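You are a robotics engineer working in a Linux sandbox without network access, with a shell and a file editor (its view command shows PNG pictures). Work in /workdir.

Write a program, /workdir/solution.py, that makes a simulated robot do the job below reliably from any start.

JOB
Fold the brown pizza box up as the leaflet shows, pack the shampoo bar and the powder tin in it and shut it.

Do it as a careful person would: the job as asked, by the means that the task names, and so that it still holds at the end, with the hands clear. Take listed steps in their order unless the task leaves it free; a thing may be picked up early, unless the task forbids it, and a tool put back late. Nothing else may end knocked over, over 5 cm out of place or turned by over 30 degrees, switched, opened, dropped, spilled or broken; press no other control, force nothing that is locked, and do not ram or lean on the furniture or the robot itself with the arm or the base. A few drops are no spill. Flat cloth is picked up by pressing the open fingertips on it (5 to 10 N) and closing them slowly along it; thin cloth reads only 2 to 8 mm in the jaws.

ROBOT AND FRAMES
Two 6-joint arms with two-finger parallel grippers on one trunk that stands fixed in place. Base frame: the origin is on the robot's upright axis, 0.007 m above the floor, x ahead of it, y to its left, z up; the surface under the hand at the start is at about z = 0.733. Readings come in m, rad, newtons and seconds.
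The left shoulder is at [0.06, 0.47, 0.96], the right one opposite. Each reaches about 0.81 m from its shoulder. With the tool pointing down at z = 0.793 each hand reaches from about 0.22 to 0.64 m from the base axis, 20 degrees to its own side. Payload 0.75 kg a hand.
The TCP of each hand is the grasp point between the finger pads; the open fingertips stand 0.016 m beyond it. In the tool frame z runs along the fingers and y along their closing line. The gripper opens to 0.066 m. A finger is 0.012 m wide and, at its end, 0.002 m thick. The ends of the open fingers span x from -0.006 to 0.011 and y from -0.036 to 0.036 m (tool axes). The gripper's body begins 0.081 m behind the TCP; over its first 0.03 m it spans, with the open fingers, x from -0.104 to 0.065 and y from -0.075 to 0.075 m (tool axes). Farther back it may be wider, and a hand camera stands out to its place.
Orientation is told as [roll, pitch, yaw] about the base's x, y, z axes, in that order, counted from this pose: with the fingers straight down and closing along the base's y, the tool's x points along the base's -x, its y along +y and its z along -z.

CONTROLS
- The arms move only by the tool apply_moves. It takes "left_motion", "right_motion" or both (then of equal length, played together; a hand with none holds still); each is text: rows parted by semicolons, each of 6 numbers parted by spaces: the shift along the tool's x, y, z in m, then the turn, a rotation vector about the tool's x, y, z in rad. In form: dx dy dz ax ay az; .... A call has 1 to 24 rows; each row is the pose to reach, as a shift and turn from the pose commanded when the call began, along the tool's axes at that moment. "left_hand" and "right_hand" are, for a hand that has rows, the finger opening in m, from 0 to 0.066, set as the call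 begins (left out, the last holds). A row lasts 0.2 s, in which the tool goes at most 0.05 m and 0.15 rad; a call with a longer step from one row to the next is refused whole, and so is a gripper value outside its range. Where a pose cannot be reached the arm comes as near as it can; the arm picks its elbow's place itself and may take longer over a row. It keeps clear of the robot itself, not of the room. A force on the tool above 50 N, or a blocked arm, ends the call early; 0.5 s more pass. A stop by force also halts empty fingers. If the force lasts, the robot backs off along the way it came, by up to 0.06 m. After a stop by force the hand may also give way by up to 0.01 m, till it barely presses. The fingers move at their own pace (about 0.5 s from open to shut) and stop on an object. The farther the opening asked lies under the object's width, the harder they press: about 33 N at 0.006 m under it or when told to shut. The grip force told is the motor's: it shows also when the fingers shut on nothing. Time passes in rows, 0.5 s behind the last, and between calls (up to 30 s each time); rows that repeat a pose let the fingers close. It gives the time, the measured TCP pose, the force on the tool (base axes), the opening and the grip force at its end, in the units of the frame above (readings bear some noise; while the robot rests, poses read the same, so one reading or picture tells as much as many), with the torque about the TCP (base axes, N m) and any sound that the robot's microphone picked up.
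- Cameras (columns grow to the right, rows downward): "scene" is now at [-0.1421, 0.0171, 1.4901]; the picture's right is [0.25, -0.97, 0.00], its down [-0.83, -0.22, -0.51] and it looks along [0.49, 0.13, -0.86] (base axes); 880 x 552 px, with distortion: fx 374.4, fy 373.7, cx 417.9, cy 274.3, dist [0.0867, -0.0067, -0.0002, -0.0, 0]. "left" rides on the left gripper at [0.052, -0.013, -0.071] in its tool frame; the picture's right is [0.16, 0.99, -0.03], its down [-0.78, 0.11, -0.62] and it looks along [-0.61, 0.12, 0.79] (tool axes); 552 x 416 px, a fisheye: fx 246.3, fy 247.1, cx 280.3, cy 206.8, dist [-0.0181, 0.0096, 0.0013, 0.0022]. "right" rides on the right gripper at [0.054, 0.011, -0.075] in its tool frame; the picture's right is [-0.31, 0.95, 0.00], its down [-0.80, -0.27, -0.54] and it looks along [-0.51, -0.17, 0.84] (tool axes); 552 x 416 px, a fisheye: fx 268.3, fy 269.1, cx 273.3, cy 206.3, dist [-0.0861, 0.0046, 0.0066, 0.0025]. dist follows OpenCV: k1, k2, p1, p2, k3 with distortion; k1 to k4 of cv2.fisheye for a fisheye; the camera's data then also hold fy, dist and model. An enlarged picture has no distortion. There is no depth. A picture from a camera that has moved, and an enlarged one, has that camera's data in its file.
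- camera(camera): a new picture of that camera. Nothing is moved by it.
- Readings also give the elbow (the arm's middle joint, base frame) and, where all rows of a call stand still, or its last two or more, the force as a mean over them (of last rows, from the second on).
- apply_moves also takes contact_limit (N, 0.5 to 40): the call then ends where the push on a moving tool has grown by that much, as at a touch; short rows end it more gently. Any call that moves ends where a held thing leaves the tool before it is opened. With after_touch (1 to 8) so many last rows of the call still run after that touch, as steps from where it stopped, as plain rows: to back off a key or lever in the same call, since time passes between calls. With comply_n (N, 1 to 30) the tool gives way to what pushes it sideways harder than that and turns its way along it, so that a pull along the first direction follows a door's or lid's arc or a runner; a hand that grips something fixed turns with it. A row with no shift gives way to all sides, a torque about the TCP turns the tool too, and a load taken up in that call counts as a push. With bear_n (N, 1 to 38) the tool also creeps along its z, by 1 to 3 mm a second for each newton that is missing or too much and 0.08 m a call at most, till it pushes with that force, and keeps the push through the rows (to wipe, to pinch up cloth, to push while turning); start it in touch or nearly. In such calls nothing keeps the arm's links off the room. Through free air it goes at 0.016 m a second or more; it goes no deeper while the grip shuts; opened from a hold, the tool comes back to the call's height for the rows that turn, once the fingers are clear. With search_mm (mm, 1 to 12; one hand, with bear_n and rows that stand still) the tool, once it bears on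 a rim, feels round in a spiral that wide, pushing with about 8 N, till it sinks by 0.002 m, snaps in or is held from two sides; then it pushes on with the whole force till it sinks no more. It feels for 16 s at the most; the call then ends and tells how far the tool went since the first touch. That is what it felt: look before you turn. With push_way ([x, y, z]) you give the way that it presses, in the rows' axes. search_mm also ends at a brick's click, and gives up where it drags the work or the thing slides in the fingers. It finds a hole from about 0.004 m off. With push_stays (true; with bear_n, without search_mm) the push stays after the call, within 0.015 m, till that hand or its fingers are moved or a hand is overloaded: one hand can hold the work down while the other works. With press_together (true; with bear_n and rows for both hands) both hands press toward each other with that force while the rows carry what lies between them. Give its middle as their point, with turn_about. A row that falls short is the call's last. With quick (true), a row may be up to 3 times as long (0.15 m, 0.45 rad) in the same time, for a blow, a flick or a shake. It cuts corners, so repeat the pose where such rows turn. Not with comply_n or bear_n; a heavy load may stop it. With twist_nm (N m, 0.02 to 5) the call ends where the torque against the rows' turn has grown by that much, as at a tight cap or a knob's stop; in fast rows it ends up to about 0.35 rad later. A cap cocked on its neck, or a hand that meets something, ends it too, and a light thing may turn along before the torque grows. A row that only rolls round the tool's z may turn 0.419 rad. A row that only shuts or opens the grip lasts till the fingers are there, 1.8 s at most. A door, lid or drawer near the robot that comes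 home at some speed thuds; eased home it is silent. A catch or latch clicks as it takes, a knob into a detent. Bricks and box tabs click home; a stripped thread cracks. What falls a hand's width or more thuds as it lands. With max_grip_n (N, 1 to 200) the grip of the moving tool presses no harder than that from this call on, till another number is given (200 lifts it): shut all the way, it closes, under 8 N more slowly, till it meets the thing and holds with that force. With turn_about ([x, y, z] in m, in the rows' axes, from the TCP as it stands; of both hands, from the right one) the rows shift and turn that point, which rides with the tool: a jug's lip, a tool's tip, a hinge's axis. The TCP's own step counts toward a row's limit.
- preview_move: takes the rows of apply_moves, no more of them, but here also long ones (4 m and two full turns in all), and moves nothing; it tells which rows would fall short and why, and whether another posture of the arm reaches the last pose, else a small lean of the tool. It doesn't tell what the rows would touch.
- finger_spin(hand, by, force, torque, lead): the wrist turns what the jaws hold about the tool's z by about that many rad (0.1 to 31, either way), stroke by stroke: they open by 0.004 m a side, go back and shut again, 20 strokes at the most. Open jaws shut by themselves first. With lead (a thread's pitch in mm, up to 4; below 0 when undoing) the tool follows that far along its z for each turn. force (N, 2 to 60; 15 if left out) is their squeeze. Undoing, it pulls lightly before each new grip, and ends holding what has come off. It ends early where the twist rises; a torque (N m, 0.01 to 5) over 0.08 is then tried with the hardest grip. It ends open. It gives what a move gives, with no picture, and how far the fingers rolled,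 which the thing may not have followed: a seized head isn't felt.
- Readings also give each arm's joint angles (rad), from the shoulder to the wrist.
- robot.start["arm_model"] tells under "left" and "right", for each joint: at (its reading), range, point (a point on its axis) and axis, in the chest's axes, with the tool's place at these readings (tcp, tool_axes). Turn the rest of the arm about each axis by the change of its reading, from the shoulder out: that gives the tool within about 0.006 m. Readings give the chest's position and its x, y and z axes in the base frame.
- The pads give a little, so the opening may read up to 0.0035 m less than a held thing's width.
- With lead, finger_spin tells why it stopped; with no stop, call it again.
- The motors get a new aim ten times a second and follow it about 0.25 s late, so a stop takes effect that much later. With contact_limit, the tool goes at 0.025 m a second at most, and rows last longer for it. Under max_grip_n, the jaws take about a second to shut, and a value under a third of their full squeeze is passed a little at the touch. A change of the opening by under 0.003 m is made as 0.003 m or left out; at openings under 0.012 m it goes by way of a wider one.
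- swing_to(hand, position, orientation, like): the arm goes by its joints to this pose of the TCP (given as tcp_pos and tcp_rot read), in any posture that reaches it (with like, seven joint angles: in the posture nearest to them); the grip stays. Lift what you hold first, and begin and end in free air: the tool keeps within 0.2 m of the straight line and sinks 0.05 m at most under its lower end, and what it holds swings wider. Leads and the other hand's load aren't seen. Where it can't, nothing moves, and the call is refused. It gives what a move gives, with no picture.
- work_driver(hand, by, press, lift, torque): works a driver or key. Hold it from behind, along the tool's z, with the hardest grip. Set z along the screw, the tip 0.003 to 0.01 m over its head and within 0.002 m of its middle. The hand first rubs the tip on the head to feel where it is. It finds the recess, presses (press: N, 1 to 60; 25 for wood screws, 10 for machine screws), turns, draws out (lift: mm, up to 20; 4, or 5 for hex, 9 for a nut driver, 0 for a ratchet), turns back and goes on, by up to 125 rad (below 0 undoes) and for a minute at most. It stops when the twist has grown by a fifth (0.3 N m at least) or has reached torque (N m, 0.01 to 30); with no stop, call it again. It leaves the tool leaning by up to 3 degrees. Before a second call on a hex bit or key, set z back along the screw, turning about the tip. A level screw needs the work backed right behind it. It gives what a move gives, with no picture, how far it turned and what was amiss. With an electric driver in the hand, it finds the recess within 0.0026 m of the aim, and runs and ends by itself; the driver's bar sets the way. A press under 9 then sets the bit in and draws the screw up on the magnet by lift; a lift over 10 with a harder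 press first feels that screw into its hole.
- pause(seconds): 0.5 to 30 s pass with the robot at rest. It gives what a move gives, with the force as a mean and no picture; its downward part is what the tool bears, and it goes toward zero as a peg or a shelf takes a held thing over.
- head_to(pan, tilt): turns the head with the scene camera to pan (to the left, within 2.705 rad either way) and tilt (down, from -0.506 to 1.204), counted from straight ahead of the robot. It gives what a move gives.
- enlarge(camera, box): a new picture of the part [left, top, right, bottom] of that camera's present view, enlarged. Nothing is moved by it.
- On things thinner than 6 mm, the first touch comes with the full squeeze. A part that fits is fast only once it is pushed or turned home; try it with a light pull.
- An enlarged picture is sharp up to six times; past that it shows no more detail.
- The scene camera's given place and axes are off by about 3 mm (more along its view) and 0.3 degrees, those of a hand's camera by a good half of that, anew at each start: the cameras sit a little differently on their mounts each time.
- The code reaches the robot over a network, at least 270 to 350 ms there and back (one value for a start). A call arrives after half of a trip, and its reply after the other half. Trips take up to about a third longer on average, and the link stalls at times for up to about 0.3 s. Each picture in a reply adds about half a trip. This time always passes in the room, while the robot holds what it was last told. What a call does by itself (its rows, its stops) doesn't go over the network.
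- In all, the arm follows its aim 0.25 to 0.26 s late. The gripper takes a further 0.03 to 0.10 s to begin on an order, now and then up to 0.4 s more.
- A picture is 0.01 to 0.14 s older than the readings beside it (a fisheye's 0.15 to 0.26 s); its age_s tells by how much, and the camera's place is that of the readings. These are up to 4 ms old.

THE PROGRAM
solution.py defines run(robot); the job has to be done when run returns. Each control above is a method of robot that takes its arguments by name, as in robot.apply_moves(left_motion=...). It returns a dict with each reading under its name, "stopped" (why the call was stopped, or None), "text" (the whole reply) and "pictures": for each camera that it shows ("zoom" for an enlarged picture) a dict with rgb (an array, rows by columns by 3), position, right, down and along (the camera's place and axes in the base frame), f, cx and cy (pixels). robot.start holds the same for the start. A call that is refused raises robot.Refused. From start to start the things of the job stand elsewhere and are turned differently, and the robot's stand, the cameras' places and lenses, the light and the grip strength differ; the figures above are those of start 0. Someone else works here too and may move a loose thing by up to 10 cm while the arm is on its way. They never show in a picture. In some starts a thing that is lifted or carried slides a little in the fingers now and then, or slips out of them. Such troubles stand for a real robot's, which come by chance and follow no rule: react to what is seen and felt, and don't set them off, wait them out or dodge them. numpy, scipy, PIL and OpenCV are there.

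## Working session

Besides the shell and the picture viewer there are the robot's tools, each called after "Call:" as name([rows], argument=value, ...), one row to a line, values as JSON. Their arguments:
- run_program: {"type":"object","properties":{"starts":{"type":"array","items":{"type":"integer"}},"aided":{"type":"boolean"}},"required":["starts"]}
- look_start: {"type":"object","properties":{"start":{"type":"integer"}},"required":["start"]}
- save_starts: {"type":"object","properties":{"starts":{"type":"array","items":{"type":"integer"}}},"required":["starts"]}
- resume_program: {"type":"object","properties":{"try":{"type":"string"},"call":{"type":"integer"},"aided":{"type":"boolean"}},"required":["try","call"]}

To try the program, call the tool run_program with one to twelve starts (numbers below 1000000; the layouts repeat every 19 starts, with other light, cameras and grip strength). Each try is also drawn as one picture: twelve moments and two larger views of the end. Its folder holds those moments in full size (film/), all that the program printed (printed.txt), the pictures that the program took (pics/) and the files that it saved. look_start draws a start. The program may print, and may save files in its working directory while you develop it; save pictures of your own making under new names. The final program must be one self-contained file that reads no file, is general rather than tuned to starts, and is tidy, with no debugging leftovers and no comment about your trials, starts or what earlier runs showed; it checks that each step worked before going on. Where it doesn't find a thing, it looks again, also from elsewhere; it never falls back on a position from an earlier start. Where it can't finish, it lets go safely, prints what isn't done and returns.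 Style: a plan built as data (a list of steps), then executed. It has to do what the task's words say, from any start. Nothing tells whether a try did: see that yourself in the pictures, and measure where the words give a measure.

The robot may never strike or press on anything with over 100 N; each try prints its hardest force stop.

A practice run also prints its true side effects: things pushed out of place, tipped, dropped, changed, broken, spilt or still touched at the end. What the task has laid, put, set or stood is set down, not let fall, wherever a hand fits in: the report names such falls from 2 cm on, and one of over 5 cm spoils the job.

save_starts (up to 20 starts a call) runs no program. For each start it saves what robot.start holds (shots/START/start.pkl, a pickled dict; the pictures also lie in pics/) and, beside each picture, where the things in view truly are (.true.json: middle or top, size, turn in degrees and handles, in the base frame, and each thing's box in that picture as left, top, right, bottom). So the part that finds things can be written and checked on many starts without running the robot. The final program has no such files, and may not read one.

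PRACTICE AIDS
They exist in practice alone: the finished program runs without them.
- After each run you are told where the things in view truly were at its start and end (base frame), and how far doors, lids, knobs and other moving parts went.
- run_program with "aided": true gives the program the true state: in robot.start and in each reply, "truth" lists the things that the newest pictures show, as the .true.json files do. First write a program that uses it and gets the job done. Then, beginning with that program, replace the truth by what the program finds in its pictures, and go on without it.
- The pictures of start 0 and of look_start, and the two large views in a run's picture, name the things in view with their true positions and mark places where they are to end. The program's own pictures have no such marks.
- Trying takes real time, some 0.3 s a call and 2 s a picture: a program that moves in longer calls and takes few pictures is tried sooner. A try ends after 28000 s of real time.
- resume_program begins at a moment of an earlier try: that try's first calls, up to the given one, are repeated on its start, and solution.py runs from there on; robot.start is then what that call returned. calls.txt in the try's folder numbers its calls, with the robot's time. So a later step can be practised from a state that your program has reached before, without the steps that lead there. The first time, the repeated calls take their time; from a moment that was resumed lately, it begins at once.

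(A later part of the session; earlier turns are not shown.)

Call:
run_program(starts=[1,2,3,4,6,7,8,9,11,12,15,16], aided=true)

```text
start 1: the program ran to its end; ended at 1413 s after 667 calls; force stops 0; side effects: none; picture: runs/077_start1/film.png
truly, at the start (base frame, m): brown pizza box middle [0.339, -0.315, 0.747], turned 152.0 degrees; shampoo bar middle [0.501, -0.033, 0.759], turned 137.0 degrees; brown pizza box inside top [0.338, -0.317, 0.749], turned 152.0 degrees; powder tin middle [0.408, -0.048, 0.759], turned 92.0 degrees; leaflet middle [0.646, -0.35, 0.879], turned -111.0 degrees; brown pizza box left side middle [0.433, -0.364, 0.747], turned to -0.0 degrees (shut 90.0, open 0.0); brown pizza box left back ear middle [0.386, -0.453, 0.747], turned to 0.0 degrees (shut 90.0, open 0.0); brown pizza box left front ear middle [0.48, -0.273, 0.747], turned to -0.0 degrees (shut 90.0, open 0.0); brown pizza box back wall middle [0.292, -0.404, 0.747], turned to -0.0 degrees (shut 90.0, open 0.0); brown pizza box front wall middle [0.386, -0.226, 0.747], turned to -0.0 degrees (shut 90.0, open 0.0); brown pizza box left lid wing middle [0.331, -0.536, 0.747], turned to 0.0 degrees (shut 90.0, open 0.0); brown pizza box wall top middle [0.399, -0.202, 0.747], turned to -0.0 degrees (shut 90.0, open 0.0); brown pizza box inner wall middle [0.411, -0.178, 0.747], turned to 0.0 degrees (shut 90.0, open 0.0); brown pizza box lid middle [0.248, -0.489, 0.747], turned to 0.0 degrees (shut 90.0, open 0.0); brown pizza box right side middle [0.246, -0.266, 0.747], turned to -0.0 degrees (shut 90.0, open 0.0); brown pizza box right back ear middle [0.199, -0.355, 0.747], turned to 0.0 degrees (shut 90.0, open 0.0)
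truly, at the end (base frame, m): brown pizza box middle [0.373, -0.235, 0.747], turned -176.0 degrees; shampoo bar middle [0.399, -0.218, 0.759], turned 93.0 degrees; brown pizza box inside top [0.373, -0.237, 0.749], turned -176.0 degrees; powder tin middle [0.338, -0.23, 0.758], turned 97.0 degrees; brown pizza box right back ear middle [0.323, -0.313, 0.772], turned to 89.3 degrees (shut 90.0, open 0.0); brown pizza box back wall middle [0.378, -0.313, 0.772], turned to 85.8 degrees (shut 90.0, open 0.0); brown pizza box lid middle [0.373, -0.246, 0.814], turned to 78.8 degrees (shut 90.0, open 0.0); brown pizza box right lid wing middle [0.295, -0.244, 0.797], turned to 87.4 degrees (shut 90.0, open 0.0); brown pizza box left back ear middle [0.433, -0.305, 0.772], turned to 89.3 degrees (shut 90.0, open 0.0); brown pizza box right side middle [0.291, -0.241, 0.772], turned to 89.3 degrees (shut 90.0, open 0.0); brown pizza box left lid wing middle [0.45, -0.233, 0.797], turned to 88.6 degrees (shut 90.0, open 0.0); brown pizza box lid flap middle [0.368, -0.172, 0.814], turned to 89.0 degrees (shut 90.0, open 0.0); brown pizza box left side middle [0.454, -0.229, 0.772], turned to 89.3 degrees (shut 90.0, open 0.0); brown pizza box wall top middle [0.367, -0.162, 0.795], turned to 91.0 degrees (shut 90.0, open 0.0); brown pizza box right front ear middle [0.315, -0.166, 0.772], turned to 89.6 degrees (shut 90.0, open 0.0); brown pizza box inner wall middle [0.367, -0.166, 0.772], turned to 88.2 degrees (shut 90.0, open 0.0)
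truly, parts that move: brown pizza box left side turns from 90 (shut) to 0 (open) degrees: -0 at the start, -0 to 145.7 on the way, 89.3 at the end; brown pizza box left back ear turns from 90 (shut) to 0 (open) degrees: 0 at the start, -23.2 to 154.2 on the way, 89.3 at the end; brown pizza box left front ear turns from 90 (shut) to 0 (open) degrees: -0 at the start, -23.2 to 153.3 on the way, 89.6 at the end; brown pizza box back wall turns from 90 (shut) to 0 (open) degrees: -0 at the start, -2.7 to 90.6 on the way, 85.8 at the end; brown pizza box front wall turns from 90 (shut) to 0 (open) degrees: -0 at the start, -3.5 to 90.8 on the way, 89.4 at the end; brown pizza box left lid wing turns from 90 (shut) to 0 (open) degrees: 0 at the start, -0.2 to 169.9 on the way, 88.6 at the end; brown pizza box wall top turns from 90 (shut) to 0 (open) degrees: -0 at the start, -0.1 to 97.6 on the way, 91 at the end; brown pizza box inner wall turns from 90 (shut) to 0 (open) degrees: 0 at the start, 0 to 110.1 on the way, 88.2 at the end
Trying to shut the lid: the left hand did not get where it was sent.
Trying to shut the lid: the left hand did not get where it was sent.
Trying to shut the lid: the left hand did not get where it was sent.
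Not done: shut the lid.

start 2: the program ran to its end; ended at 1410 s after 694 calls; force stops 0; side effects: none; picture: runs/077_start2/film.png
truly, at the start (base frame, m): brown pizza box middle [0.41, -0.067, 0.741], turned 177.0 degrees; shampoo bar middle [0.423, 0.24, 0.754], turned 81.0 degrees; brown pizza box inside top [0.41, -0.069, 0.742], turned 177.0 degrees; powder tin middle [0.528, 0.192, 0.752], turned -56.0 degrees; brown pizza box right side middle [0.304, -0.061, 0.741], turned to -0.0 degrees (shut 90.0, open 0.0); brown pizza box right back ear middle [0.299, -0.161, 0.741], turned to 0.0 degrees (shut 90.0, open 0.0); brown pizza box right front ear middle [0.31, 0.041, 0.741], turned to -0.0 degrees (shut 90.0, open 0.0); brown pizza box back wall middle [0.404, -0.168, 0.741], turned to -0.0 degrees (shut 90.0, open 0.0); brown pizza box front wall middle [0.416, 0.034, 0.741], turned to -0.0 degrees (shut 90.0, open 0.0); brown pizza box wall top middle [0.417, 0.061, 0.741], turned to -0.0 degrees (shut 90.0, open 0.0); brown pizza box inner wall middle [0.419, 0.088, 0.741], turned to 0.0 degrees (shut 90.0, open 0.0); brown pizza box left side middle [0.515, -0.073, 0.741], turned to -0.0 degrees (shut 90.0, open 0.0); brown pizza box left back ear middle [0.509, -0.173, 0.741], turned to 0.0 degrees (shut 90.0, open 0.0); brown pizza box right lid wing middle [0.303, -0.261, 0.741], turned to 0.0 degrees (shut 90.0, open 0.0); brown pizza box left front ear middle [0.521, 0.029, 0.741], turned to -0.0 degrees (shut 90.0, open 0.0); brown pizza box lid middle [0.399, -0.263, 0.741], turned to 0.0 degrees (shut 90.0, open 0.0)
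truly, at the end (base frame, m): brown pizza box middle [0.367, -0.04, 0.741], turned -177.0 degrees; brown pizza box inside top [0.367, -0.042, 0.742], turned -177.0 degrees; powder tin middle [0.4, -0.048, 0.752], turned -37.0 degrees; laundry tub middle [0.564, 0.444, 0.783], turned -90.0 degrees; checked towel middle [0.588, 0.465, 0.766], its own corners [[0.5, 0.453, 0.744], [0.562, 0.376, 0.755], [0.713, 0.522, 0.809], [0.506, 0.431, 0.802]], 18% lying open; teal t-shirt middle [0.558, -0.74, 0.775], its own corners (two of the hem, then the upper outer ends) [[0.571, -0.822, 0.745], [0.554, -0.753, 0.745], [0.661, -0.693, 0.744], [0.483, -0.797, 0.744]], the middle of its top edge [0.583, -0.663, 0.749], 19% lying open; goods tray middle [0.478, 0.223, 0.745], turned -106.0 degrees; laundry tub middle [0.567, -0.748, 0.783], turned -90.0 degrees
truly, parts that move: brown pizza box right side turns from 90 (shut) to 0 (open) degrees: -0 at the start, -0 to 141.1 on the way, 89.5 at the end; brown pizza box right back ear turns from 90 (shut) to 0 (open) degrees: 0 at the start, -16.1 to 154 on the way, 89.4 at the end; brown pizza box right front ear turns from 90 (shut) to 0 (open) degrees: -0 at the start, -16.2 to 150.3 on the way, 89.6 at the end; brown pizza box back wall turns from 90 (shut) to 0 (open) degrees: -0 at the start, -3.2 to 90.5 on the way, 87.5 at the end; brown pizza box front wall turns from 90 (shut) to 0 (open) degrees: -0 at the start, -2.2 to 90.6 on the way, 89.4 at the end; brown pizza box wall top turns from 90 (shut) to 0 (open) degrees: -0 at the start, -0 to 97.6 on the way, 87.8 at the end; brown pizza box inner wall turns from 90 (shut) to 0 (open) degrees: 0 at the start, 0 to 107.9 on the way, 91.3 at the end; brown pizza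 box left side turns from 90 (shut) to 0 (open) degrees: -0 at the start, -0 to 145 on the way, 89.5 at the end
Trying to crease the near wing: the check did not pass.
The box is folded, packed and shut.

start 3: the program ran to its end; ended at 1605 s after 744 calls; force stops 0; side effects: none; picture: runs/077_start3/film.png
truly, at the start (base frame, m): brown pizza box middle [0.338, -0.251, 0.735], turned 169.0 degrees; shampoo bar middle [0.469, 0.029, 0.747], turned -21.0 degrees; brown pizza box inside top [0.338, -0.253, 0.736], turned 169.0 degrees; powder tin middle [0.381, -0.008, 0.746], turned -105.0 degrees; leaflet middle [0.622, -0.367, 0.866], turned -82.0 degrees; brown pizza box left side middle [0.442, -0.272, 0.735], turned to -0.0 degrees (shut 90.0, open 0.0); brown pizza box left back ear middle [0.423, -0.37, 0.735], turned to 0.0 degrees (shut 90.0, open 0.0); brown pizza box back wall middle [0.319, -0.35, 0.735], turned to -0.0 degrees (shut 90.0, open 0.0); brown pizza box left front ear middle [0.462, -0.171, 0.735], turned to -0.0 degrees (shut 90.0, open 0.0); brown pizza box left lid wing middle [0.394, -0.465, 0.735], turned to 0.0 degrees (shut 90.0, open 0.0); brown pizza box lid middle [0.301, -0.444, 0.735], turned to 0.0 degrees (shut 90.0, open 0.0); brown pizza box front wall middle [0.358, -0.152, 0.735], turned to -0.0 degrees (shut 90.0, open 0.0); brown pizza box wall top middle [0.363, -0.126, 0.735], turned to -0.0 degrees (shut 90.0, open 0.0); brown pizza box inner wall middle [0.368, -0.099, 0.735], turned to 0.0 degrees (shut 90.0, open 0.0); brown pizza box right side middle [0.235, -0.231, 0.735], turned to -0.0 degrees (shut 90.0, open 0.0); brown pizza box right back ear middle [0.216, -0.329, 0.735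], turned to 0.0 degrees (shut 90.0, open 0.0)
truly, at the end (base frame, m): brown pizza box middle [0.363, -0.168, 0.735], turned -180.0 degrees; shampoo bar middle [0.343, -0.155, 0.746], turned -92.0 degrees; brown pizza box inside top [0.363, -0.17, 0.736], turned -180.0 degrees; powder tin middle [0.401, -0.188, 0.746], turned -75.0 degrees; brown pizza box right back ear middle [0.309, -0.242, 0.759], turned to 89.4 degrees (shut 90.0, open 0.0); brown pizza box back wall middle [0.364, -0.246, 0.759], turned to 87.5 degrees (shut 90.0, open 0.0); brown pizza box left back ear middle [0.418, -0.241, 0.759], turned to 89.4 degrees (shut 90.0, open 0.0); leaflet middle [0.63, -0.365, 0.866], turned -81.0 degrees; brown pizza box lid middle [0.363, -0.175, 0.779], turned to 95.1 degrees (shut 90.0, open 0.0); brown pizza box right lid wing middle [0.285, -0.174, 0.761], turned to 87.8 degrees (shut 90.0, open 0.0); brown pizza box right side middle [0.282, -0.169, 0.759], turned to 89.8 degrees (shut 90.0, open 0.0); checked towel middle [0.585, 0.288, 0.763], its own corners [[0.5, 0.272, 0.738], [0.553, 0.192, 0.755], [0.714, 0.371, 0.819], [0.537, 0.242, 0.776]], 17% lying open; laundry tub middle [0.561, 0.265, 0.774], turned -91.0 degrees; brown pizza box left lid wing middle [0.44, -0.173, 0.761], turned to 90.5 degrees (shut 90.0, open 0.0)
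truly, parts that move: brown pizza box left side turns from 90 (shut) to 0 (open) degrees: -0 at the start, -0 to 141.7 on the way, 89.8 at the end; brown pizza box left back ear turns from 90 (shut) to 0 (open) degrees: 0 at the start, -14.5 to 152.9 on the way, 89.4 at the end; brown pizza box back wall turns from 90 (shut) to 0 (open) degrees: -0 at the start, -2.6 to 90.5 on the way, 87.5 at the end; brown pizza box left front ear turns from 90 (shut) to 0 (open) degrees: -0 at the start, -14.5 to 152.1 on the way, 89.6 at the end; brown pizza box left lid wing turns from 90 (shut) to 0 (open) degrees: 0 at the start, 0 to 169.4 on the way, 90.5 at the end; brown pizza box lid turns from 90 (shut) to 0 (open) degrees: 0 at the start, -0.5 to 95.1 on the way, 95.1 at the end; brown pizza box front wall turns from 90 (shut) to 0 (open) degrees: -0 at the start, -2.3 to 90.8 on the way, 89.4 at the end; brown pizza box wall top turns from 90 (shut) to 0 (open) degrees: -0 at the start, -0 to 96.5 on the way, 94.9 at the end
Trying to crease the near wing: the check did not pass.
Trying to crease the near wing: the left hand did not get where it was sent.
Trying to shut the lid: the left hand did not get where it was sent.
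Trying to shut the lid: the check did not pass.
The box is folded, packed and shut.

start 4: the program ran to its end; ended at 1232 s after 603 calls; force stops 0; side effects: none; picture: runs/077_start4/film.png
truly, at the start (base frame, m): brown pizza box middle [0.344, -0.149, 0.746], turned 175.0 degrees; shampoo bar middle [0.433, 0.139, 0.759], turned 73.0 degrees; brown pizza box inside top [0.344, -0.151, 0.748], turned 175.0 degrees; powder tin middle [0.422, 0.228, 0.759], turned 35.0 degrees; brown pizza box right side middle [0.239, -0.14, 0.746], turned to -0.0 degrees (shut 90.0, open 0.0); brown pizza box front wall middle [0.353, -0.049, 0.746], turned to -0.0 degrees (shut 90.0, open 0.0); brown pizza box inner wall middle [0.358, 0.005, 0.746], turned to 0.0 degrees (shut 90.0, open 0.0); brown pizza box back wall middle [0.335, -0.25, 0.746], turned to -0.0 degrees (shut 90.0, open 0.0); brown pizza box right front ear middle [0.248, -0.038, 0.746], turned to -0.0 degrees (shut 90.0, open 0.0); brown pizza box wall top middle [0.356, -0.022, 0.746], turned to -0.0 degrees (shut 90.0, open 0.0); brown pizza box left side middle [0.449, -0.159, 0.746], turned to -0.0 degrees (shut 90.0, open 0.0); brown pizza box right back ear middle [0.23, -0.24, 0.746], turned to 0.0 degrees (shut 90.0, open 0.0); brown pizza box left front ear middle [0.458, -0.057, 0.746], turned to -0.0 degrees (shut 90.0, open 0.0); brown pizza box left back ear middle [0.44, -0.259, 0.746], turned to 0.0 degrees (shut 90.0, open 0.0); goods tray middle [0.444, 0.186, 0.751], turned 0.0 degrees; brown pizza box lid middle [0.326, -0.345, 0.746], turned to 0.0 degrees (shut 90.0, open 0.0)
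truly, at the end (base frame, m): brown pizza box middle [0.402, -0.002, 0.746], turned -173.0 degrees; shampoo bar middle [0.433, 0.139, 0.759], turned 73.0 degrees; brown pizza box inside top [0.402, -0.003, 0.748], turned -173.0 degrees; powder tin middle [0.422, 0.228, 0.759], turned 35.0 degrees; brown pizza box lid flap middle [0.433, -0.246, 0.871], turned to -3.3 degrees (shut 90.0, open 0.0); brown pizza box right lid wing middle [0.337, -0.177, 0.831], turned to 57.7 degrees (shut 90.0, open 0.0); brown pizza box lid middle [0.424, -0.173, 0.817], turned to 1.5 degrees (shut 90.0, open 0.0); laundry tub middle [0.637, 0.403, 0.786], turned -91.0 degrees; checked towel middle [0.653, 0.427, 0.777], its own corners [[0.564, 0.415, 0.75], [0.619, 0.329, 0.759], [0.772, 0.508, 0.829], [0.578, 0.393, 0.815]], 18% lying open; brown pizza box left lid wing middle [0.518, -0.164, 0.819], turned to 0.4 degrees (shut 90.0, open 0.0)
truly, parts that move: brown pizza box right side turns from 90 (shut) to 0 (open) degrees: -0 at the start, -0 to 149.2 on the way, 89.8 at the end; brown pizza box front wall turns from 90 (shut) to 0 (open) degrees: -0 at the start, -3 to 90.9 on the way, 89.4 at the end; brown pizza box inner wall turns from 90 (shut) to 0 (open) degrees: 0 at the start, 0 to 106.2 on the way, 84.2 at the end; brown pizza box back wall turns from 90 (shut) to 0 (open) degrees: -0 at the start, -3 to 86.3 on the way, 35.4 at the end; brown pizza box right front ear turns from 90 (shut) to 0 (open) degrees: -0 at the start, -37.6 to 148.6 on the way, 89.6 at the end; brown pizza box wall top turns from 90 (shut) to 0 (open) degrees: -0 at the start, -0.1 to 97.3 on the way, 95 at the end; brown pizza box left side turns from 90 (shut) to 0 (open) degrees: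 -0 at the start, -0 to 140.5 on the way, 90.8 at the end; brown pizza box right back ear turns from 90 (shut) to 0 (open) degrees: 0 at the start, -37.5 to 153.5 on the way, 85.3 at the end
Trying to crease the near wing: the check did not pass.
Trying to crease the near wing: the check did not pass.
Trying to crease the near wing: the wing is not between the fingers.
Trying to crease the near wing: the check did not pass.
Not done: crease the near wing; fold the far wing; crease the far wing; fold the flap; see that the front wall holds; pack the bar; pack the tin; crease the lid; shut the lid.

start 6: the program ran to its end; ended at 1381 s after 668 calls; force stops 0; side effects: none; picture: runs/077_start6/film.png
truly, at the start (base frame, m): brown pizza box middle [0.471, -0.109, 0.74], turned 178.0 degrees; shampoo bar middle [0.306, 0.166, 0.753], turned 76.0 degrees; brown pizza box inside top [0.471, -0.111, 0.742], turned 178.0 degrees; powder tin middle [0.29, 0.252, 0.753], turned -161.0 degrees; goods tray middle [0.312, 0.216, 0.745], turned 10.0 degrees; brown pizza box right side middle [0.366, -0.105, 0.74], turned to -0.0 degrees (shut 90.0, open 0.0); brown pizza box inner wall middle [0.477, 0.046, 0.74], turned to 0.0 degrees (shut 90.0, open 0.0); brown pizza box right back ear middle [0.362, -0.205, 0.74], turned to 0.0 degrees (shut 90.0, open 0.0); laundry tub middle [0.526, 0.444, 0.783], turned -75.0 degrees; brown pizza box right front ear middle [0.37, -0.003, 0.74], turned to -0.0 degrees (shut 90.0, open 0.0); brown pizza box wall top middle [0.476, 0.019, 0.74], turned to -0.0 degrees (shut 90.0, open 0.0); checked towel middle [0.545, 0.469, 0.767], its own corners [[0.47, 0.434, 0.744], [0.537, 0.375, 0.759], [0.641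, 0.568, 0.809], [0.504, 0.409, 0.788]], 18% lying open; brown pizza box back wall middle [0.468, -0.21, 0.74], turned to -0.0 degrees (shut 90.0, open 0.0); brown pizza box front wall middle [0.475, -0.009, 0.74], turned to -0.0 degrees (shut 90.0, open 0.0); brown pizza box right lid wing middle [0.369, -0.305, 0.74], turned to 0.0 degrees (shut 90.0, open 0.0); brown pizza box lid middle [0.464, -0.305, 0.74], turned to 0.0 degrees (shut 90.0, open 0.0)
truly, at the end (base frame, m): brown pizza box middle [0.364, -0.024, 0.74], turned -178.0 degrees; brown pizza box inside top [0.365, -0.026, 0.742], turned -178.0 degrees; powder tin middle [0.398, -0.016, 0.751], turned -160.0 degrees; laundry tub middle [0.526, 0.444, 0.783], turned -75.0 degrees; checked towel middle [0.545, 0.469, 0.767], its own corners [[0.47, 0.434, 0.744], [0.537, 0.375, 0.759], [0.641, 0.568, 0.809], [0.504, 0.409, 0.788]], 18% lying open; goods tray middle [0.312, 0.216, 0.745], turned 10.0 degrees
truly, parts that move: brown pizza box right side turns from 90 (shut) to 0 (open) degrees: -0 at the start, -0 to 140.8 on the way, 89.7 at the end; brown pizza box inner wall turns from 90 (shut) to 0 (open) degrees: 0 at the start, 0 to 107.6 on the way, 85 at the end; brown pizza box right back ear turns from 90 (shut) to 0 (open) degrees: 0 at the start, -15.6 to 154.1 on the way, 89.4 at the end; brown pizza box right front ear turns from 90 (shut) to 0 (open) degrees: -0 at the start, -15.6 to 148.2 on the way, 89.6 at the end; brown pizza box wall top turns from 90 (shut) to 0 (open) degrees: -0 at the start, -0 to 98.4 on the way, 94.2 at the end; brown pizza box back wall turns from 90 (shut) to 0 (open) degrees: -0 at the start, -1.2 to 90.5 on the way, 87.2 at the end; brown pizza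 box front wall turns from 90 (shut) to 0 (open) degrees: -0 at the start, -1.4 to 90.6 on the way, 89.4 at the end; brown pizza box right lid wing turns from 90 (shut) to 0 (open) degrees: 0 at the start, -0.3 to 167.1 on the way, 88.3 at the end
Trying to shut the lid: the flap does not go in.
The box is folded, packed and shut.

start 7: the program ran to its end; ended at 1665 s after 831 calls; force stops 0; side effects: none; picture: runs/077_start7/film.png
truly, at the start (base frame, m): brown pizza box middle [0.335, -0.117, 0.737], turned -166.0 degrees; shampoo bar middle [0.417, 0.14, 0.749], turned 120.0 degrees; brown pizza box inside top [0.335, -0.118, 0.739], turned -166.0 degrees; powder tin middle [0.512, 0.115, 0.749], turned 125.0 degrees; brown pizza box inner wall middle [0.299, 0.034, 0.737], turned to 0.0 degrees (shut 90.0, open 0.0); brown pizza box wall top middle [0.305, 0.008, 0.737], turned to -0.0 degrees (shut 90.0, open 0.0); goods tray middle [0.464, 0.139, 0.742], turned -92.0 degrees; brown pizza box left front ear middle [0.414, 0.008, 0.737], turned to -0.0 degrees (shut 90.0, open 0.0); brown pizza box front wall middle [0.311, -0.019, 0.737], turned to -0.0 degrees (shut 90.0, open 0.0); brown pizza box right side middle [0.232, -0.141, 0.737], turned to -0.0 degrees (shut 90.0, open 0.0); brown pizza box back wall middle [0.359, -0.215, 0.737], turned to -0.0 degrees (shut 90.0, open 0.0); brown pizza box left side middle [0.438, -0.092, 0.737], turned to -0.0 degrees (shut 90.0, open 0.0); brown pizza box right back ear middle [0.256, -0.239, 0.737], turned to 0.0 degrees (shut 90.0, open 0.0); brown pizza box right front ear middle [0.208, -0.042, 0.737], turned to -0.0 degrees (shut 90.0, open 0.0); brown pizza box left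 back ear middle [0.461, -0.189, 0.737], turned to 0.0 degrees (shut 90.0, open 0.0); brown pizza box lid middle [0.381, -0.307, 0.737], turned to 0.0 degrees (shut 90.0, open 0.0)
truly, at the end (base frame, m): brown pizza box middle [0.362, -0.039, 0.737], turned -178.0 degrees; shampoo bar middle [0.34, -0.027, 0.748], turned 92.0 degrees; brown pizza box inside top [0.362, -0.04, 0.739], turned -178.0 degrees; powder tin middle [0.402, -0.075, 0.748], turned 144.0 degrees; teal t-shirt middle [0.438, -0.838, 0.771], its own corners (two of the hem, then the upper outer ends) [[0.439, -0.921, 0.742], [0.432, -0.85, 0.741], [0.547, -0.807, 0.741], [0.355, -0.883, 0.741]], the middle of its top edge [0.474, -0.765, 0.745], 19% lying open; laundry tub middle [0.624, 0.332, 0.778], turned -99.0 degrees
truly, parts that move: brown pizza box inner wall turns from 90 (shut) to 0 (open) degrees: 0 at the start, 0 to 108.5 on the way, 84.1 at the end; brown pizza box wall top turns from 90 (shut) to 0 (open) degrees: -0 at the start, -0 to 98.4 on the way, 95 at the end; brown pizza box left front ear turns from 90 (shut) to 0 (open) degrees: -0 at the start, -22.5 to 154.1 on the way, 89.6 at the end; brown pizza box front wall turns from 90 (shut) to 0 (open) degrees: -0 at the start, -3 to 90.9 on the way, 89.4 at the end; brown pizza box right side turns from 90 (shut) to 0 (open) degrees: -0 at the start, -0 to 144.5 on the way, 89.8 at the end; brown pizza box back wall turns from 90 (shut) to 0 (open) degrees: -0 at the start, -1.9 to 90.5 on the way, 87.5 at the end; brown pizza box left side turns from 90 (shut) to 0 (open) degrees: -0 at the start, -0 to 144.6 on the way, 89.8 at the end; brown pizza box right back ear turns from 90 (shut) to 0 (open) degrees: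 0 at the start, -24.5 to 153.7 on the way, 89.4 at the end
Trying to raise the near side: it does not come off the table.
The box is folded, packed and shut.

start 8: the program ran to its end; ended at 480 s after 244 calls; force stops 0; side effects: trial box on the floor; picture: runs/077_start8/film.png
truly, at the start (base frame, m): brown pizza box middle [0.43, -0.122, 0.743], turned -145.0 degrees; shampoo bar middle [0.397, 0.113, 0.755], turned -121.0 degrees; brown pizza box inside top [0.431, -0.124, 0.744], turned -145.0 degrees; powder tin middle [0.334, 0.134, 0.756], turned -135.0 degrees; brown pizza box right side middle [0.343, -0.182, 0.743], turned to 0.0 degrees (shut 90.0, open 0.0); brown pizza box right back ear middle [0.4, -0.264, 0.743], turned to 0.0 degrees (shut 90.0, open 0.0); goods tray middle [0.376, 0.123, 0.747], turned 89.0 degrees; brown pizza box back wall middle [0.487, -0.205, 0.743], turned to -0.0 degrees (shut 90.0, open 0.0); brown pizza box right front ear middle [0.285, -0.098, 0.743], turned to -0.0 degrees (shut 90.0, open 0.0); brown pizza box inner wall middle [0.342, 0.006, 0.743], turned to -0.0 degrees (shut 90.0, open 0.0); brown pizza box front wall middle [0.373, -0.039, 0.743], turned to -0.0 degrees (shut 90.0, open 0.0); brown pizza box wall top middle [0.357, -0.017, 0.743], turned to -0.0 degrees (shut 90.0, open 0.0); brown pizza box right lid wing middle [0.465, -0.34, 0.743], turned to 0.0 degrees (shut 90.0, open 0.0); brown pizza box left front ear middle [0.459, 0.022, 0.743], turned to 0.0 degrees (shut 90.0, open 0.0); brown pizza box lid middle [0.541, -0.284, 0.743], turned to 0.0 degrees (shut 90.0, open 0.0); brown pizza box left side middle [0.517, -0.062, 0.743], turned to 0.0 degrees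 (shut 90.0, open 0.0)
truly, at the end (base frame, m): brown pizza box middle [-0.135, -0.379, 0.036], turned 48.0 degrees; shampoo bar middle [0.397, 0.113, 0.755], turned -121.0 degrees; brown pizza box inside top [-0.134, -0.38, 0.034], turned 48.0 degrees; powder tin middle [0.334, 0.134, 0.756], turned -135.0 degrees; checked towel middle [0.399, 0.451, 0.768], its own corners [[0.342, 0.397, 0.746], [0.433, 0.359, 0.755], [0.458, 0.583, 0.775], [0.364, 0.387, 0.809]], 18% lying open; laundry tub middle [0.396, 0.422, 0.783], turned -58.0 degrees
truly, parts that move: brown pizza box right side turns from 90 (shut) to 0 (open) degrees: 0 at the start, -0.8 to 55.7 on the way, 25.8 at the end; brown pizza box right back ear turns from 90 (shut) to 0 (open) degrees: 0 at the start, -13.4 to 4.6 on the way, -1.8 at the end; brown pizza box back wall turns from 90 (shut) to 0 (open) degrees: -0 at the start, -4.3 to 1.4 on the way, 1.4 at the end; brown pizza box right front ear turns from 90 (shut) to 0 (open) degrees: -0 at the start, -0 to 1.1 on the way, 0.3 at the end; brown pizza box inner wall turns from 90 (shut) to 0 (open) degrees: -0 at the start, -0 to -0 on the way, -0 at the end; brown pizza box front wall turns from 90 (shut) to 0 (open) degrees: -0 at the start, -1.1 to 0.9 on the way, -1.1 at the end; brown pizza box wall top turns from 90 (shut) to 0 (open) degrees: -0 at the start, -0.1 to -0 on the way, -0.1 at the end; brown pizza box right lid wing turns from 90 (shut) to 0 (open) degrees: 0 at the start, 0 to 0 on the way, 0 at the end
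Trying to raise the near side: the box is not to be made out.
Trying to raise the near side: the box is not to be made out.
Trying to raise the near side: the box is not to be made out.
Trying to raise the near side: the box is not to be made out.
Not done: raise the near side; crease the near side; fold the far front ear in; fold the far back ear in; fold the near front ear in; fold the near back ear in; raise the front wall; roll and lock the front wall; raise the back wall; fold the near wing; crease the near wing; fold the far wing; crease the far wing; fold the flap; see that the front wall holds; pack the bar; pack the tin; crease the lid; shut the lid.

start 9: the program ran to its end; ended at 1368 s after 664 calls; force stops 0; side effects: none; picture: runs/077_start9/film.png
truly, at the start (base frame, m): brown pizza box middle [0.453, -0.006, 0.744], turned -168.0 degrees; shampoo bar middle [0.356, 0.249, 0.757], turned 20.0 degrees; brown pizza box inside top [0.453, -0.007, 0.746], turned -168.0 degrees; powder tin middle [0.446, 0.269, 0.757], turned 40.0 degrees; goods tray middle [0.402, 0.263, 0.749], turned -69.0 degrees; brown pizza box right side middle [0.35, -0.027, 0.744], turned to -0.0 degrees (shut 90.0, open 0.0); brown pizza box right back ear middle [0.37, -0.125, 0.744], turned to 0.0 degrees (shut 90.0, open 0.0); brown pizza box back wall middle [0.473, -0.104, 0.744], turned to -0.0 degrees (shut 90.0, open 0.0); brown pizza box right front ear middle [0.329, 0.073, 0.744], turned to -0.0 degrees (shut 90.0, open 0.0); brown pizza box inner wall middle [0.422, 0.146, 0.744], turned to 0.0 degrees (shut 90.0, open 0.0); brown pizza box right lid wing middle [0.4, -0.22, 0.744], turned to 0.0 degrees (shut 90.0, open 0.0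); brown pizza box front wall middle [0.433, 0.093, 0.744], turned to -0.0 degrees (shut 90.0, open 0.0); brown pizza box wall top middle [0.427, 0.12, 0.744], turned to -0.0 degrees (shut 90.0, open 0.0); brown pizza box lid middle [0.493, -0.198, 0.744], turned to 0.0 degrees (shut 90.0, open 0.0); brown pizza box left side middle [0.557, 0.016, 0.744], turned to -0.0 degrees (shut 90.0, open 0.0); brown pizza box left back ear middle [0.577, -0.083, 0.744], turned to 0.0 degrees (shut 90.0, open 0.0)
truly, at the end (base frame, m): brown pizza box middle [0.364, -0.028, 0.745], turned 177.0 degrees; shampoo bar middle [0.356, 0.249, 0.757], turned 20.0 degrees; brown pizza box inside top [0.364, -0.029, 0.746], turned 177.0 degrees; powder tin middle [0.446, 0.269, 0.757], turned 40.0 degrees; brown pizza box lid flap middle [0.348, -0.3, 0.818], turned to -8.3 degrees (shut 90.0, open 0.0); laundry tub middle [0.545, 0.524, 0.782], turned -78.0 degrees; checked towel middle [0.562, 0.553, 0.771], its own corners [[0.49, 0.516, 0.748], [0.558, 0.457, 0.765], [0.684, 0.642, 0.795], [0.505, 0.499, 0.792]], 19% lying open; brown pizza box right lid wing middle [0.276, -0.207, 0.803], turned to 89.5 degrees (shut 90.0, open 0.0); brown pizza box lid middle [0.353, -0.216, 0.785], turned to 9.7 degrees (shut 90.0, open 0.0); goods tray middle [0.402, 0.263, 0.749], turned -69.0 degrees; brown pizza box left lid wing middle [0.44, -0.218, 0.8], turned to 55.6 degrees (shut 90.0, open 0.0)
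truly, parts that move: brown pizza box right side turns from 90 (shut) to 0 (open) degrees: -0 at the start, -0 to 143.9 on the way, 89.8 at the end; brown pizza box right back ear turns from 90 (shut) to 0 (open) degrees: 0 at the start, -19.7 to 154.2 on the way, 80.6 at the end; brown pizza box back wall turns from 90 (shut) to 0 (open) degrees: -0 at the start, -2.7 to 87.4 on the way, 13.9 at the end; brown pizza box right front ear turns from 90 (shut) to 0 (open) degrees: -0 at the start, -19.7 to 147 on the way, 89.6 at the end; brown pizza box inner wall turns from 90 (shut) to 0 (open) degrees: 0 at the start, 0 to 112.2 on the way, 84.2 at the end; brown pizza box right lid wing turns from 90 (shut) to 0 (open) degrees: 0 at the start, -0.2 to 166.9 on the way, 89.5 at the end; brown pizza box front wall turns from 90 (shut) to 0 (open) degrees: -0 at the start, -2.9 to 90.8 on the way, 89.4 at the end; brown pizza box wall top turns from 90 (shut) to 0 (open) degrees: -0 at the start, -0.1 to 98.8 on the way, 94.9 at the end
Trying to crease the far wing: the check did not pass.
Trying to crease the far wing: the right hand did not get where it was sent.
Trying to crease the far wing: the check did not pass.
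Trying to crease the far wing: the wing is not between the fingers.
Not done: crease the far wing; fold the flap; see that the front wall holds; pack the bar; pack the tin; crease the lid; shut the lid.

start 11: the program ran to its end; ended at 1179 s after 575 calls; force stops 0; side effects: none; picture: runs/077_start11/film.png
truly, at the start (base frame, m): brown pizza box middle [0.347, -0.2, 0.75], turned -172.0 degrees; shampoo bar middle [0.338, 0.121, 0.763], turned -148.0 degrees; brown pizza box inside top [0.347, -0.202, 0.752], turned -172.0 degrees; powder tin middle [0.41, 0.182, 0.763], turned 169.0 degrees; brown pizza box back wall middle [0.361, -0.3, 0.75], turned to -0.0 degrees (shut 90.0, open 0.0); brown pizza box left side middle [0.452, -0.185, 0.75], turned to -0.0 degrees (shut 90.0, open 0.0); brown pizza box right side middle [0.242, -0.215, 0.75], turned to -0.0 degrees (shut 90.0, open 0.0); brown pizza box left back ear middle [0.465, -0.285, 0.75], turned to 0.0 degrees (shut 90.0, open 0.0); brown pizza box right back ear middle [0.257, -0.314, 0.75], turned to 0.0 degrees (shut 90.0, open 0.0); brown pizza box front wall middle [0.333, -0.1, 0.75], turned to -0.0 degrees (shut 90.0, open 0.0); brown pizza box inner wall middle [0.325, -0.046, 0.75], turned to 0.0 degrees (shut 90.0, open 0.0); brown pizza box wall top middle [0.329, -0.073, 0.75], turned to -0.0 degrees (shut 90.0, open 0.0); brown pizza box lid middle [0.374, -0.394, 0.75], turned to 0.0 degrees (shut 90.0, open 0.0); brown pizza box left front ear middle [0.437, -0.084, 0.75], turned to -0.0 degrees (shut 90.0, open 0.0); brown pizza box right front ear middle [0.228, -0.113, 0.75], turned to -0.0 degrees (shut 90.0, open 0.0); goods tray middle [0.375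, 0.136, 0.754], turned -56.0 degrees
truly, at the end (base frame, m): brown pizza box middle [0.384, -0.055, 0.75], turned -174.0 degrees; shampoo bar middle [0.338, 0.122, 0.763], turned -148.0 degrees; brown pizza box inside top [0.385, -0.057, 0.752], turned -174.0 degrees; powder tin middle [0.41, 0.183, 0.763], turned 168.0 degrees; brown pizza box lid flap middle [0.41, -0.293, 0.885], turned to 1.4 degrees (shut 90.0, open 0.0); brown pizza box right lid wing middle [0.316, -0.225, 0.841], turned to 59.1 degrees (shut 90.0, open 0.0); brown pizza box lid middle [0.403, -0.223, 0.827], turned to 0.2 degrees (shut 90.0, open 0.0); laundry tub middle [0.544, 0.37, 0.795], turned -86.0 degrees; checked towel middle [0.565, 0.395, 0.776], its own corners [[0.47, 0.371, 0.754], [0.548, 0.296, 0.762], [0.689, 0.479, 0.786], [0.507, 0.347, 0.811]], 20% lying open; brown pizza box left lid wing middle [0.498, -0.215, 0.829], turned to 0.2 degrees (shut 90.0, open 0.0); brown pizza box right back ear middle [0.338, -0.136, 0.774], turned to 85.8 degrees (shut 90.0, open 0.0); brown pizza box back wall middle [0.395, -0.15, 0.766], turned to 39.4 degrees (shut 90.0, open 0.0)
truly, parts that move: brown pizza box back wall turns from 90 (shut) to 0 (open) degrees: -0 at the start, -1 to 88.3 on the way, 39.4 at the end; brown pizza box left side turns from 90 (shut) to 0 (open) degrees: -0 at the start, -0 to 146.6 on the way, 89.8 at the end; brown pizza box right side turns from 90 (shut) to 0 (open) degrees: -0 at the start, -0 to 142.9 on the way, 89.8 at the end; brown pizza box left back ear turns from 90 (shut) to 0 (open) degrees: 0 at the start, -27.5 to 155.3 on the way, 85.8 at the end; brown pizza box right back ear turns from 90 (shut) to 0 (open) degrees: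 0 at the start, -20.6 to 153.8 on the way, 85.8 at the end; brown pizza box front wall turns from 90 (shut) to 0 (open) degrees: -0 at the start, -1.7 to 90.6 on the way, 89.4 at the end; brown pizza box inner wall turns from 90 (shut) to 0 (open) degrees: 0 at the start, 0 to 101.7 on the way, 84.2 at the end; brown pizza box wall top turns from 90 (shut) to 0 (open) degrees: -0 at the start, -0.1 to 97.5 on the way, 94.9 at the end
Trying to crease the near wing: the check did not pass.
Trying to crease the near wing: the check did not pass.
Trying to crease the near wing: the check did not pass.
Trying to crease the near wing: the check did not pass.
Not done: crease the near wing; fold the far wing; crease the far wing; fold the flap; see that the front wall holds; pack the bar; pack the tin; crease the lid; shut the lid.

start 12: the program ran to its end; ended at 1343 s after 667 calls; force stops 0; side effects: none; picture: runs/077_start12/film.png
truly, at the start (base frame, m): brown pizza box middle [0.406, -0.24, 0.737], turned 165.0 degrees; shampoo bar middle [0.451, 0.083, 0.749], turned -129.0 degrees; brown pizza box inside top [0.406, -0.242, 0.739], turned 165.0 degrees; powder tin middle [0.372, 0.098, 0.751], turned 11.0 degrees; goods tray middle [0.41, 0.085, 0.742], turned 104.0 degrees; brown pizza box right front ear middle [0.332, -0.113, 0.737], turned to -0.0 degrees (shut 90.0, open 0.0); brown pizza box inner wall middle [0.448, -0.091, 0.737], turned to 0.0 degrees (shut 90.0, open 0.0); brown pizza box wall top middle [0.441, -0.117, 0.737], turned to -0.0 degrees (shut 90.0, open 0.0); brown pizza box front wall middle [0.433, -0.143, 0.737], turned to -0.0 degrees (shut 90.0, open 0.0); brown pizza box right side middle [0.305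, -0.212, 0.737], turned to -0.0 degrees (shut 90.0, open 0.0); brown pizza box back wall middle [0.38, -0.337, 0.737], turned to -0.0 degrees (shut 90.0, open 0.0); brown pizza box right back ear middle [0.278, -0.309, 0.737], turned to 0.0 degrees (shut 90.0, open 0.0); brown pizza box left side middle [0.508, -0.268, 0.737], turned to -0.0 degrees (shut 90.0, open 0.0); brown pizza box left back ear middle [0.482, -0.365, 0.737], turned to 0.0 degrees (shut 90.0, open 0.0); brown pizza box lid middle [0.354, -0.429, 0.737], turned to 0.0 degrees (shut 90.0, open 0.0); brown pizza box right lid wing middle [0.262, -0.407, 0.737], turned to 0.0 degrees (shut 90.0, open 0.0)
truly, at the end (base frame, m): brown pizza box middle [0.33, -0.119, 0.738], turned 178.0 degrees; shampoo bar middle [0.451, 0.083, 0.749], turned -129.0 degrees; brown pizza box inside top [0.33, -0.121, 0.739], turned 178.0 degrees; powder tin middle [0.372, 0.098, 0.751], turned 11.0 degrees; brown pizza box lid flap middle [0.321, -0.371, 0.836], turned to 60.3 degrees (shut 90.0, open 0.0); brown pizza box right lid wing middle [0.246, -0.297, 0.805], turned to 89.2 degrees (shut 90.0, open 0.0); brown pizza box lid middle [0.323, -0.304, 0.787], turned to -0.5 degrees (shut 90.0, open 0.0); brown pizza box left lid wing middle [0.4, -0.303, 0.805], turned to 90.9 degrees (shut 90.0, open 0.0); brown pizza box back wall middle [0.327, -0.218, 0.748], turned to 24.9 degrees (shut 90.0, open 0.0); brown pizza box right back ear middle [0.273, -0.193, 0.762], turned to 83.4 degrees (shut 90.0, open 0.0); brown pizza box left back ear middle [0.382, -0.197, 0.762], turned to 83.4 degrees (shut 90.0, open 0.0); checked towel middle [0.577, 0.334, 0.766], its own corners [[0.488, 0.312, 0.741], [0.562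, 0.236, 0.749], [0.689, 0.422, 0.82], [0.54, 0.279, 0.783]], 18% lying open; laundry tub middle [0.559, 0.309, 0.782], turned -88.0 degrees
truly, parts that move: brown pizza box right front ear turns from 90 (shut) to 0 (open) degrees: -0 at the start, -24.4 to 151.3 on the way, 89.6 at the end; brown pizza box inner wall turns from 90 (shut) to 0 (open) degrees: 0 at the start, 0 to 110.9 on the way, 84.2 at the end; brown pizza box wall top turns from 90 (shut) to 0 (open) degrees: -0 at the start, -0.1 to 98.6 on the way, 94.9 at the end; brown pizza box front wall turns from 90 (shut) to 0 (open) degrees: -0 at the start, -2.6 to 90.7 on the way, 89.4 at the end; brown pizza box right side turns from 90 (shut) to 0 (open) degrees: -0 at the start, -0 to 144 on the way, 89.8 at the end; brown pizza box back wall turns from 90 (shut) to 0 (open) degrees: -0 at the start, -2.6 to 89.9 on the way, 24.9 at the end; brown pizza box right back ear turns from 90 (shut) to 0 (open) degrees: 0 at the start, -24.4 to 153.8 on the way, 83.4 at the end; brown pizza box left side turns from 90 (shut) to 0 (open) degrees: -0 at the start, -0 to 142 on the way, 89.8 at the end
Trying to crease the near wing: the check did not pass.
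Trying to pack the bar: the bar is not in sight.
Trying to pack the bar: the bar is not in sight.
Trying to pack the bar: the bar is not in sight.
Trying to pack the bar: the bar is not in sight.
Trying to pack the bar: the bar is not in sight.
Trying to pack the bar: the bar is not in sight.
Not done: pack the bar; pack the tin; crease the lid; shut the lid.

start 15: the program ran to its end; ended at 555 s after 296 calls; force stops 1, the hardest at 50 N; side effects: trial box is still touched; trial box right dust is still touched; picture: runs/077_start15/film.png
truly, at the start (base frame, m): brown pizza box middle [0.413, -0.088, 0.733], turned -178.0 degrees; shampoo bar middle [0.458, 0.24, 0.745], turned 7.0 degrees; brown pizza box inside top [0.413, -0.09, 0.734], turned -178.0 degrees; powder tin middle [0.378, 0.234, 0.746], turned 151.0 degrees; brown pizza box right side middle [0.308, -0.091, 0.733], turned to -0.0 degrees (shut 90.0, open 0.0); brown pizza box right back ear middle [0.311, -0.192, 0.733], turned to 0.0 degrees (shut 90.0, open 0.0); brown pizza box back wall middle [0.417, -0.189, 0.733], turned to -0.0 degrees (shut 90.0, open 0.0); brown pizza box right front ear middle [0.304, 0.011, 0.733], turned to -0.0 degrees (shut 90.0, open 0.0); goods tray middle [0.425, 0.244, 0.737], turned 74.0 degrees; brown pizza box right lid wing middle [0.325, -0.29, 0.733], turned to 0.0 degrees (shut 90.0, open 0.0); brown pizza box front wall middle [0.41, 0.013, 0.733], turned to -0.0 degrees (shut 90.0, open 0.0); brown pizza box lid middle [0.42, -0.284, 0.733], turned to 0.0 degrees (shut 90.0, open 0.0); brown pizza box wall top middle [0.409, 0.04, 0.733], turned to -0.0 degrees (shut 90.0, open 0.0); brown pizza box left side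 middle [0.519, -0.084, 0.733], turned to -0.0 degrees (shut 90.0, open 0.0); brown pizza box inner wall middle [0.408, 0.067, 0.733], turned to 0.0 degrees (shut 90.0, open 0.0); brown pizza box left back ear middle [0.522, -0.184, 0.733], turned to 0.0 degrees (shut 90.0, open 0.0)
truly, at the end (base frame, m): brown pizza box middle [0.302, -0.557, 1.056], turned 92.0 degrees; shampoo bar middle [0.458, 0.24, 0.745], turned 7.0 degrees; brown pizza box inside top [0.3, -0.556, 1.056], turned 92.0 degrees; powder tin middle [0.378, 0.234, 0.746], turned 151.0 degrees; brown pizza box right side middle [0.3, -0.498, 0.983], turned to 67.8 degrees (shut 90.0, open 0.0); brown pizza box right front ear middle [0.403, -0.498, 0.982], turned to 0.2 degrees (shut 90.0, open 0.0); brown pizza box front wall middle [0.402, -0.557, 1.054], turned to 0.0 degrees (shut 90.0, open 0.0); brown pizza box right back ear middle [0.2, -0.499, 0.985], turned to -0.1 degrees (shut 90.0, open 0.0); brown pizza box back wall middle [0.201, -0.561, 1.056], turned to -10.1 degrees (shut 90.0, open 0.0); brown pizza box left side middle [0.303, -0.571, 1.143], turned to 81.5 degrees (shut 90.0, open 0.0); brown pizza box wall top middle [0.43, -0.557, 1.054], turned to -0.0 degrees (shut 90.0, open 0.0); brown pizza box inner wall middle [0.457, -0.557, 1.053], turned to 0.0 degrees (shut 90.0, open 0.0); brown pizza box left front ear middle [0.405, -0.574, 1.145], turned to -9.4 degrees (shut 90.0, open 0.0); brown pizza box left back ear middle [0.203, -0.574, 1.148], turned to -9.4 degrees (shut 90.0, open 0.0); brown pizza box lid middle [0.109, -0.584, 1.047], turned to -6.7 degrees (shut 90.0, open 0.0); brown pizza box right lid wing middle [0.105, -0.545, 0.96], turned to -1.1 degrees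 (shut 90.0, open 0.0)
truly, parts that move: brown pizza box right side turns from 90 (shut) to 0 (open) degrees: -0 at the start, -0 to 122.8 on the way, 67.8 at the end; brown pizza box right back ear turns from 90 (shut) to 0 (open) degrees: 0 at the start, -3 to 0.4 on the way, -0.1 at the end; brown pizza box back wall turns from 90 (shut) to 0 (open) degrees: -0 at the start, -10.1 to 0.9 on the way, -10.1 at the end; brown pizza box right front ear turns from 90 (shut) to 0 (open) degrees: -0 at the start, -0 to 1.1 on the way, 0.2 at the end; brown pizza box right lid wing turns from 90 (shut) to 0 (open) degrees: 0 at the start, -1.1 to 0.8 on the way, -1.1 at the end; brown pizza box front wall turns from 90 (shut) to 0 (open) degrees: -0 at the start, -0 to 0.6 on the way, 0 at the end; brown pizza box lid turns from 90 (shut) to 0 (open) degrees: 0 at the start, -6.7 to 0.9 on the way, -6.7 at the end; brown pizza box wall top turns from 90 (shut) to 0 (open) degrees: -0 at the start, -0 to 0.1 on the way, -0 at the end
Trying to crease the near side: stopped in row 3 (right hand): the force on the tool passed its limit at 50 N (the readings are from after the stop); the commanded pose is now the measured one.
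Trying to crease the near side: the box is not to be made out.
Trying to crease the near side: the box is not to be made out.
Trying to crease the near side: the box is not to be made out.
Not done: crease the near side; fold the far front ear in; fold the far back ear in; fold the near front ear in; fold the near back ear in; raise the front wall; roll and lock the front wall; raise the back wall; fold the near wing; crease the near wing; fold the far wing; crease the far wing; fold the flap; see that the front wall holds; pack the bar; pack the tin; crease the lid; shut the lid.

start 16: the program ran to its end; ended at 1402 s after 666 calls; force stops 0; side effects: none; picture: runs/077_start16/film.png
truly, at the start (base frame, m): brown pizza box middle [0.402, -0.064, 0.751], turned -156.0 degrees; shampoo bar middle [0.327, 0.215, 0.762], turned -5.0 degrees; brown pizza box inside top [0.402, -0.065, 0.752], turned -156.0 degrees; powder tin middle [0.401, 0.265, 0.763], turned 77.0 degrees; goods tray middle [0.349, 0.238, 0.755], turned -66.0 degrees; brown pizza box right side middle [0.305, -0.107, 0.751], turned to -0.0 degrees (shut 90.0, open 0.0); brown pizza box right front ear middle [0.263, -0.014, 0.751], turned to -0.0 degrees (shut 90.0, open 0.0); brown pizza box right back ear middle [0.347, -0.198, 0.751], turned to 0.0 degrees (shut 90.0, open 0.0); brown pizza box front wall middle [0.36, 0.028, 0.751], turned to -0.0 degrees (shut 90.0, open 0.0); brown pizza box back wall middle [0.443, -0.156, 0.751], turned to -0.0 degrees (shut 90.0, open 0.0); brown pizza box wall top middle [0.349, 0.053, 0.751], turned to -0.0 degrees (shut 90.0, open 0.0); brown pizza box inner wall middle [0.338, 0.078, 0.751], turned to 0.0 degrees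 (shut 90.0, open 0.0); brown pizza box left side middle [0.498, -0.02, 0.751], turned to -0.0 degrees (shut 90.0, open 0.0); brown pizza box left front ear middle [0.456, 0.073, 0.751], turned to -0.0 degrees (shut 90.0, open 0.0); brown pizza box left back ear middle [0.539, -0.112, 0.751], turned to 0.0 degrees (shut 90.0, open 0.0); brown pizza box right lid wing middle [0.397, -0.285, 0.751], turned to 0.0 degrees (shut 90.0, open 0.0)
truly, at the end (base frame, m): brown pizza box middle [0.361, -0.036, 0.751], turned -177.0 degrees; brown pizza box inside top [0.361, -0.038, 0.752], turned -177.0 degrees; powder tin middle [0.394, -0.066, 0.763], turned 21.0 degrees; laundry tub middle [0.493, 0.529, 0.791], turned -76.0 degrees; checked towel middle [0.507, 0.557, 0.783], its own corners [[0.422, 0.519, 0.754], [0.506, 0.455, 0.762], [0.611, 0.678, 0.835], [0.441, 0.508, 0.816]], 18% lying open; goods tray middle [0.349, 0.238, 0.755], turned -66.0 degrees
truly, parts that move: brown pizza box right side turns from 90 (shut) to 0 (open) degrees: -0 at the start, -0 to 142.4 on the way, 89.8 at the end; brown pizza box right front ear turns from 90 (shut) to 0 (open) degrees: -0 at the start, -20.4 to 151.2 on the way, 89.6 at the end; brown pizza box right back ear turns from 90 (shut) to 0 (open) degrees: 0 at the start, -20.3 to 153.8 on the way, 89.4 at the end; brown pizza box front wall turns from 90 (shut) to 0 (open) degrees: -0 at the start, -3.1 to 90.8 on the way, 89.4 at the end; brown pizza box back wall turns from 90 (shut) to 0 (open) degrees: -0 at the start, -2.4 to 90.5 on the way, 87.5 at the end; brown pizza box wall top turns from 90 (shut) to 0 (open) degrees: -0 at the start, -0 to 97.8 on the way, 94.9 at the end; brown pizza box inner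 wall turns from 90 (shut) to 0 (open) degrees: 0 at the start, 0 to 109.4 on the way, 84.3 at the end; brown pizza box left side turns from 90 (shut) to 0 (open) degrees: -0 at the start, -0.1 to 142.6 on the way, 89.8 at the end
The box is folded, packed and shut.
```

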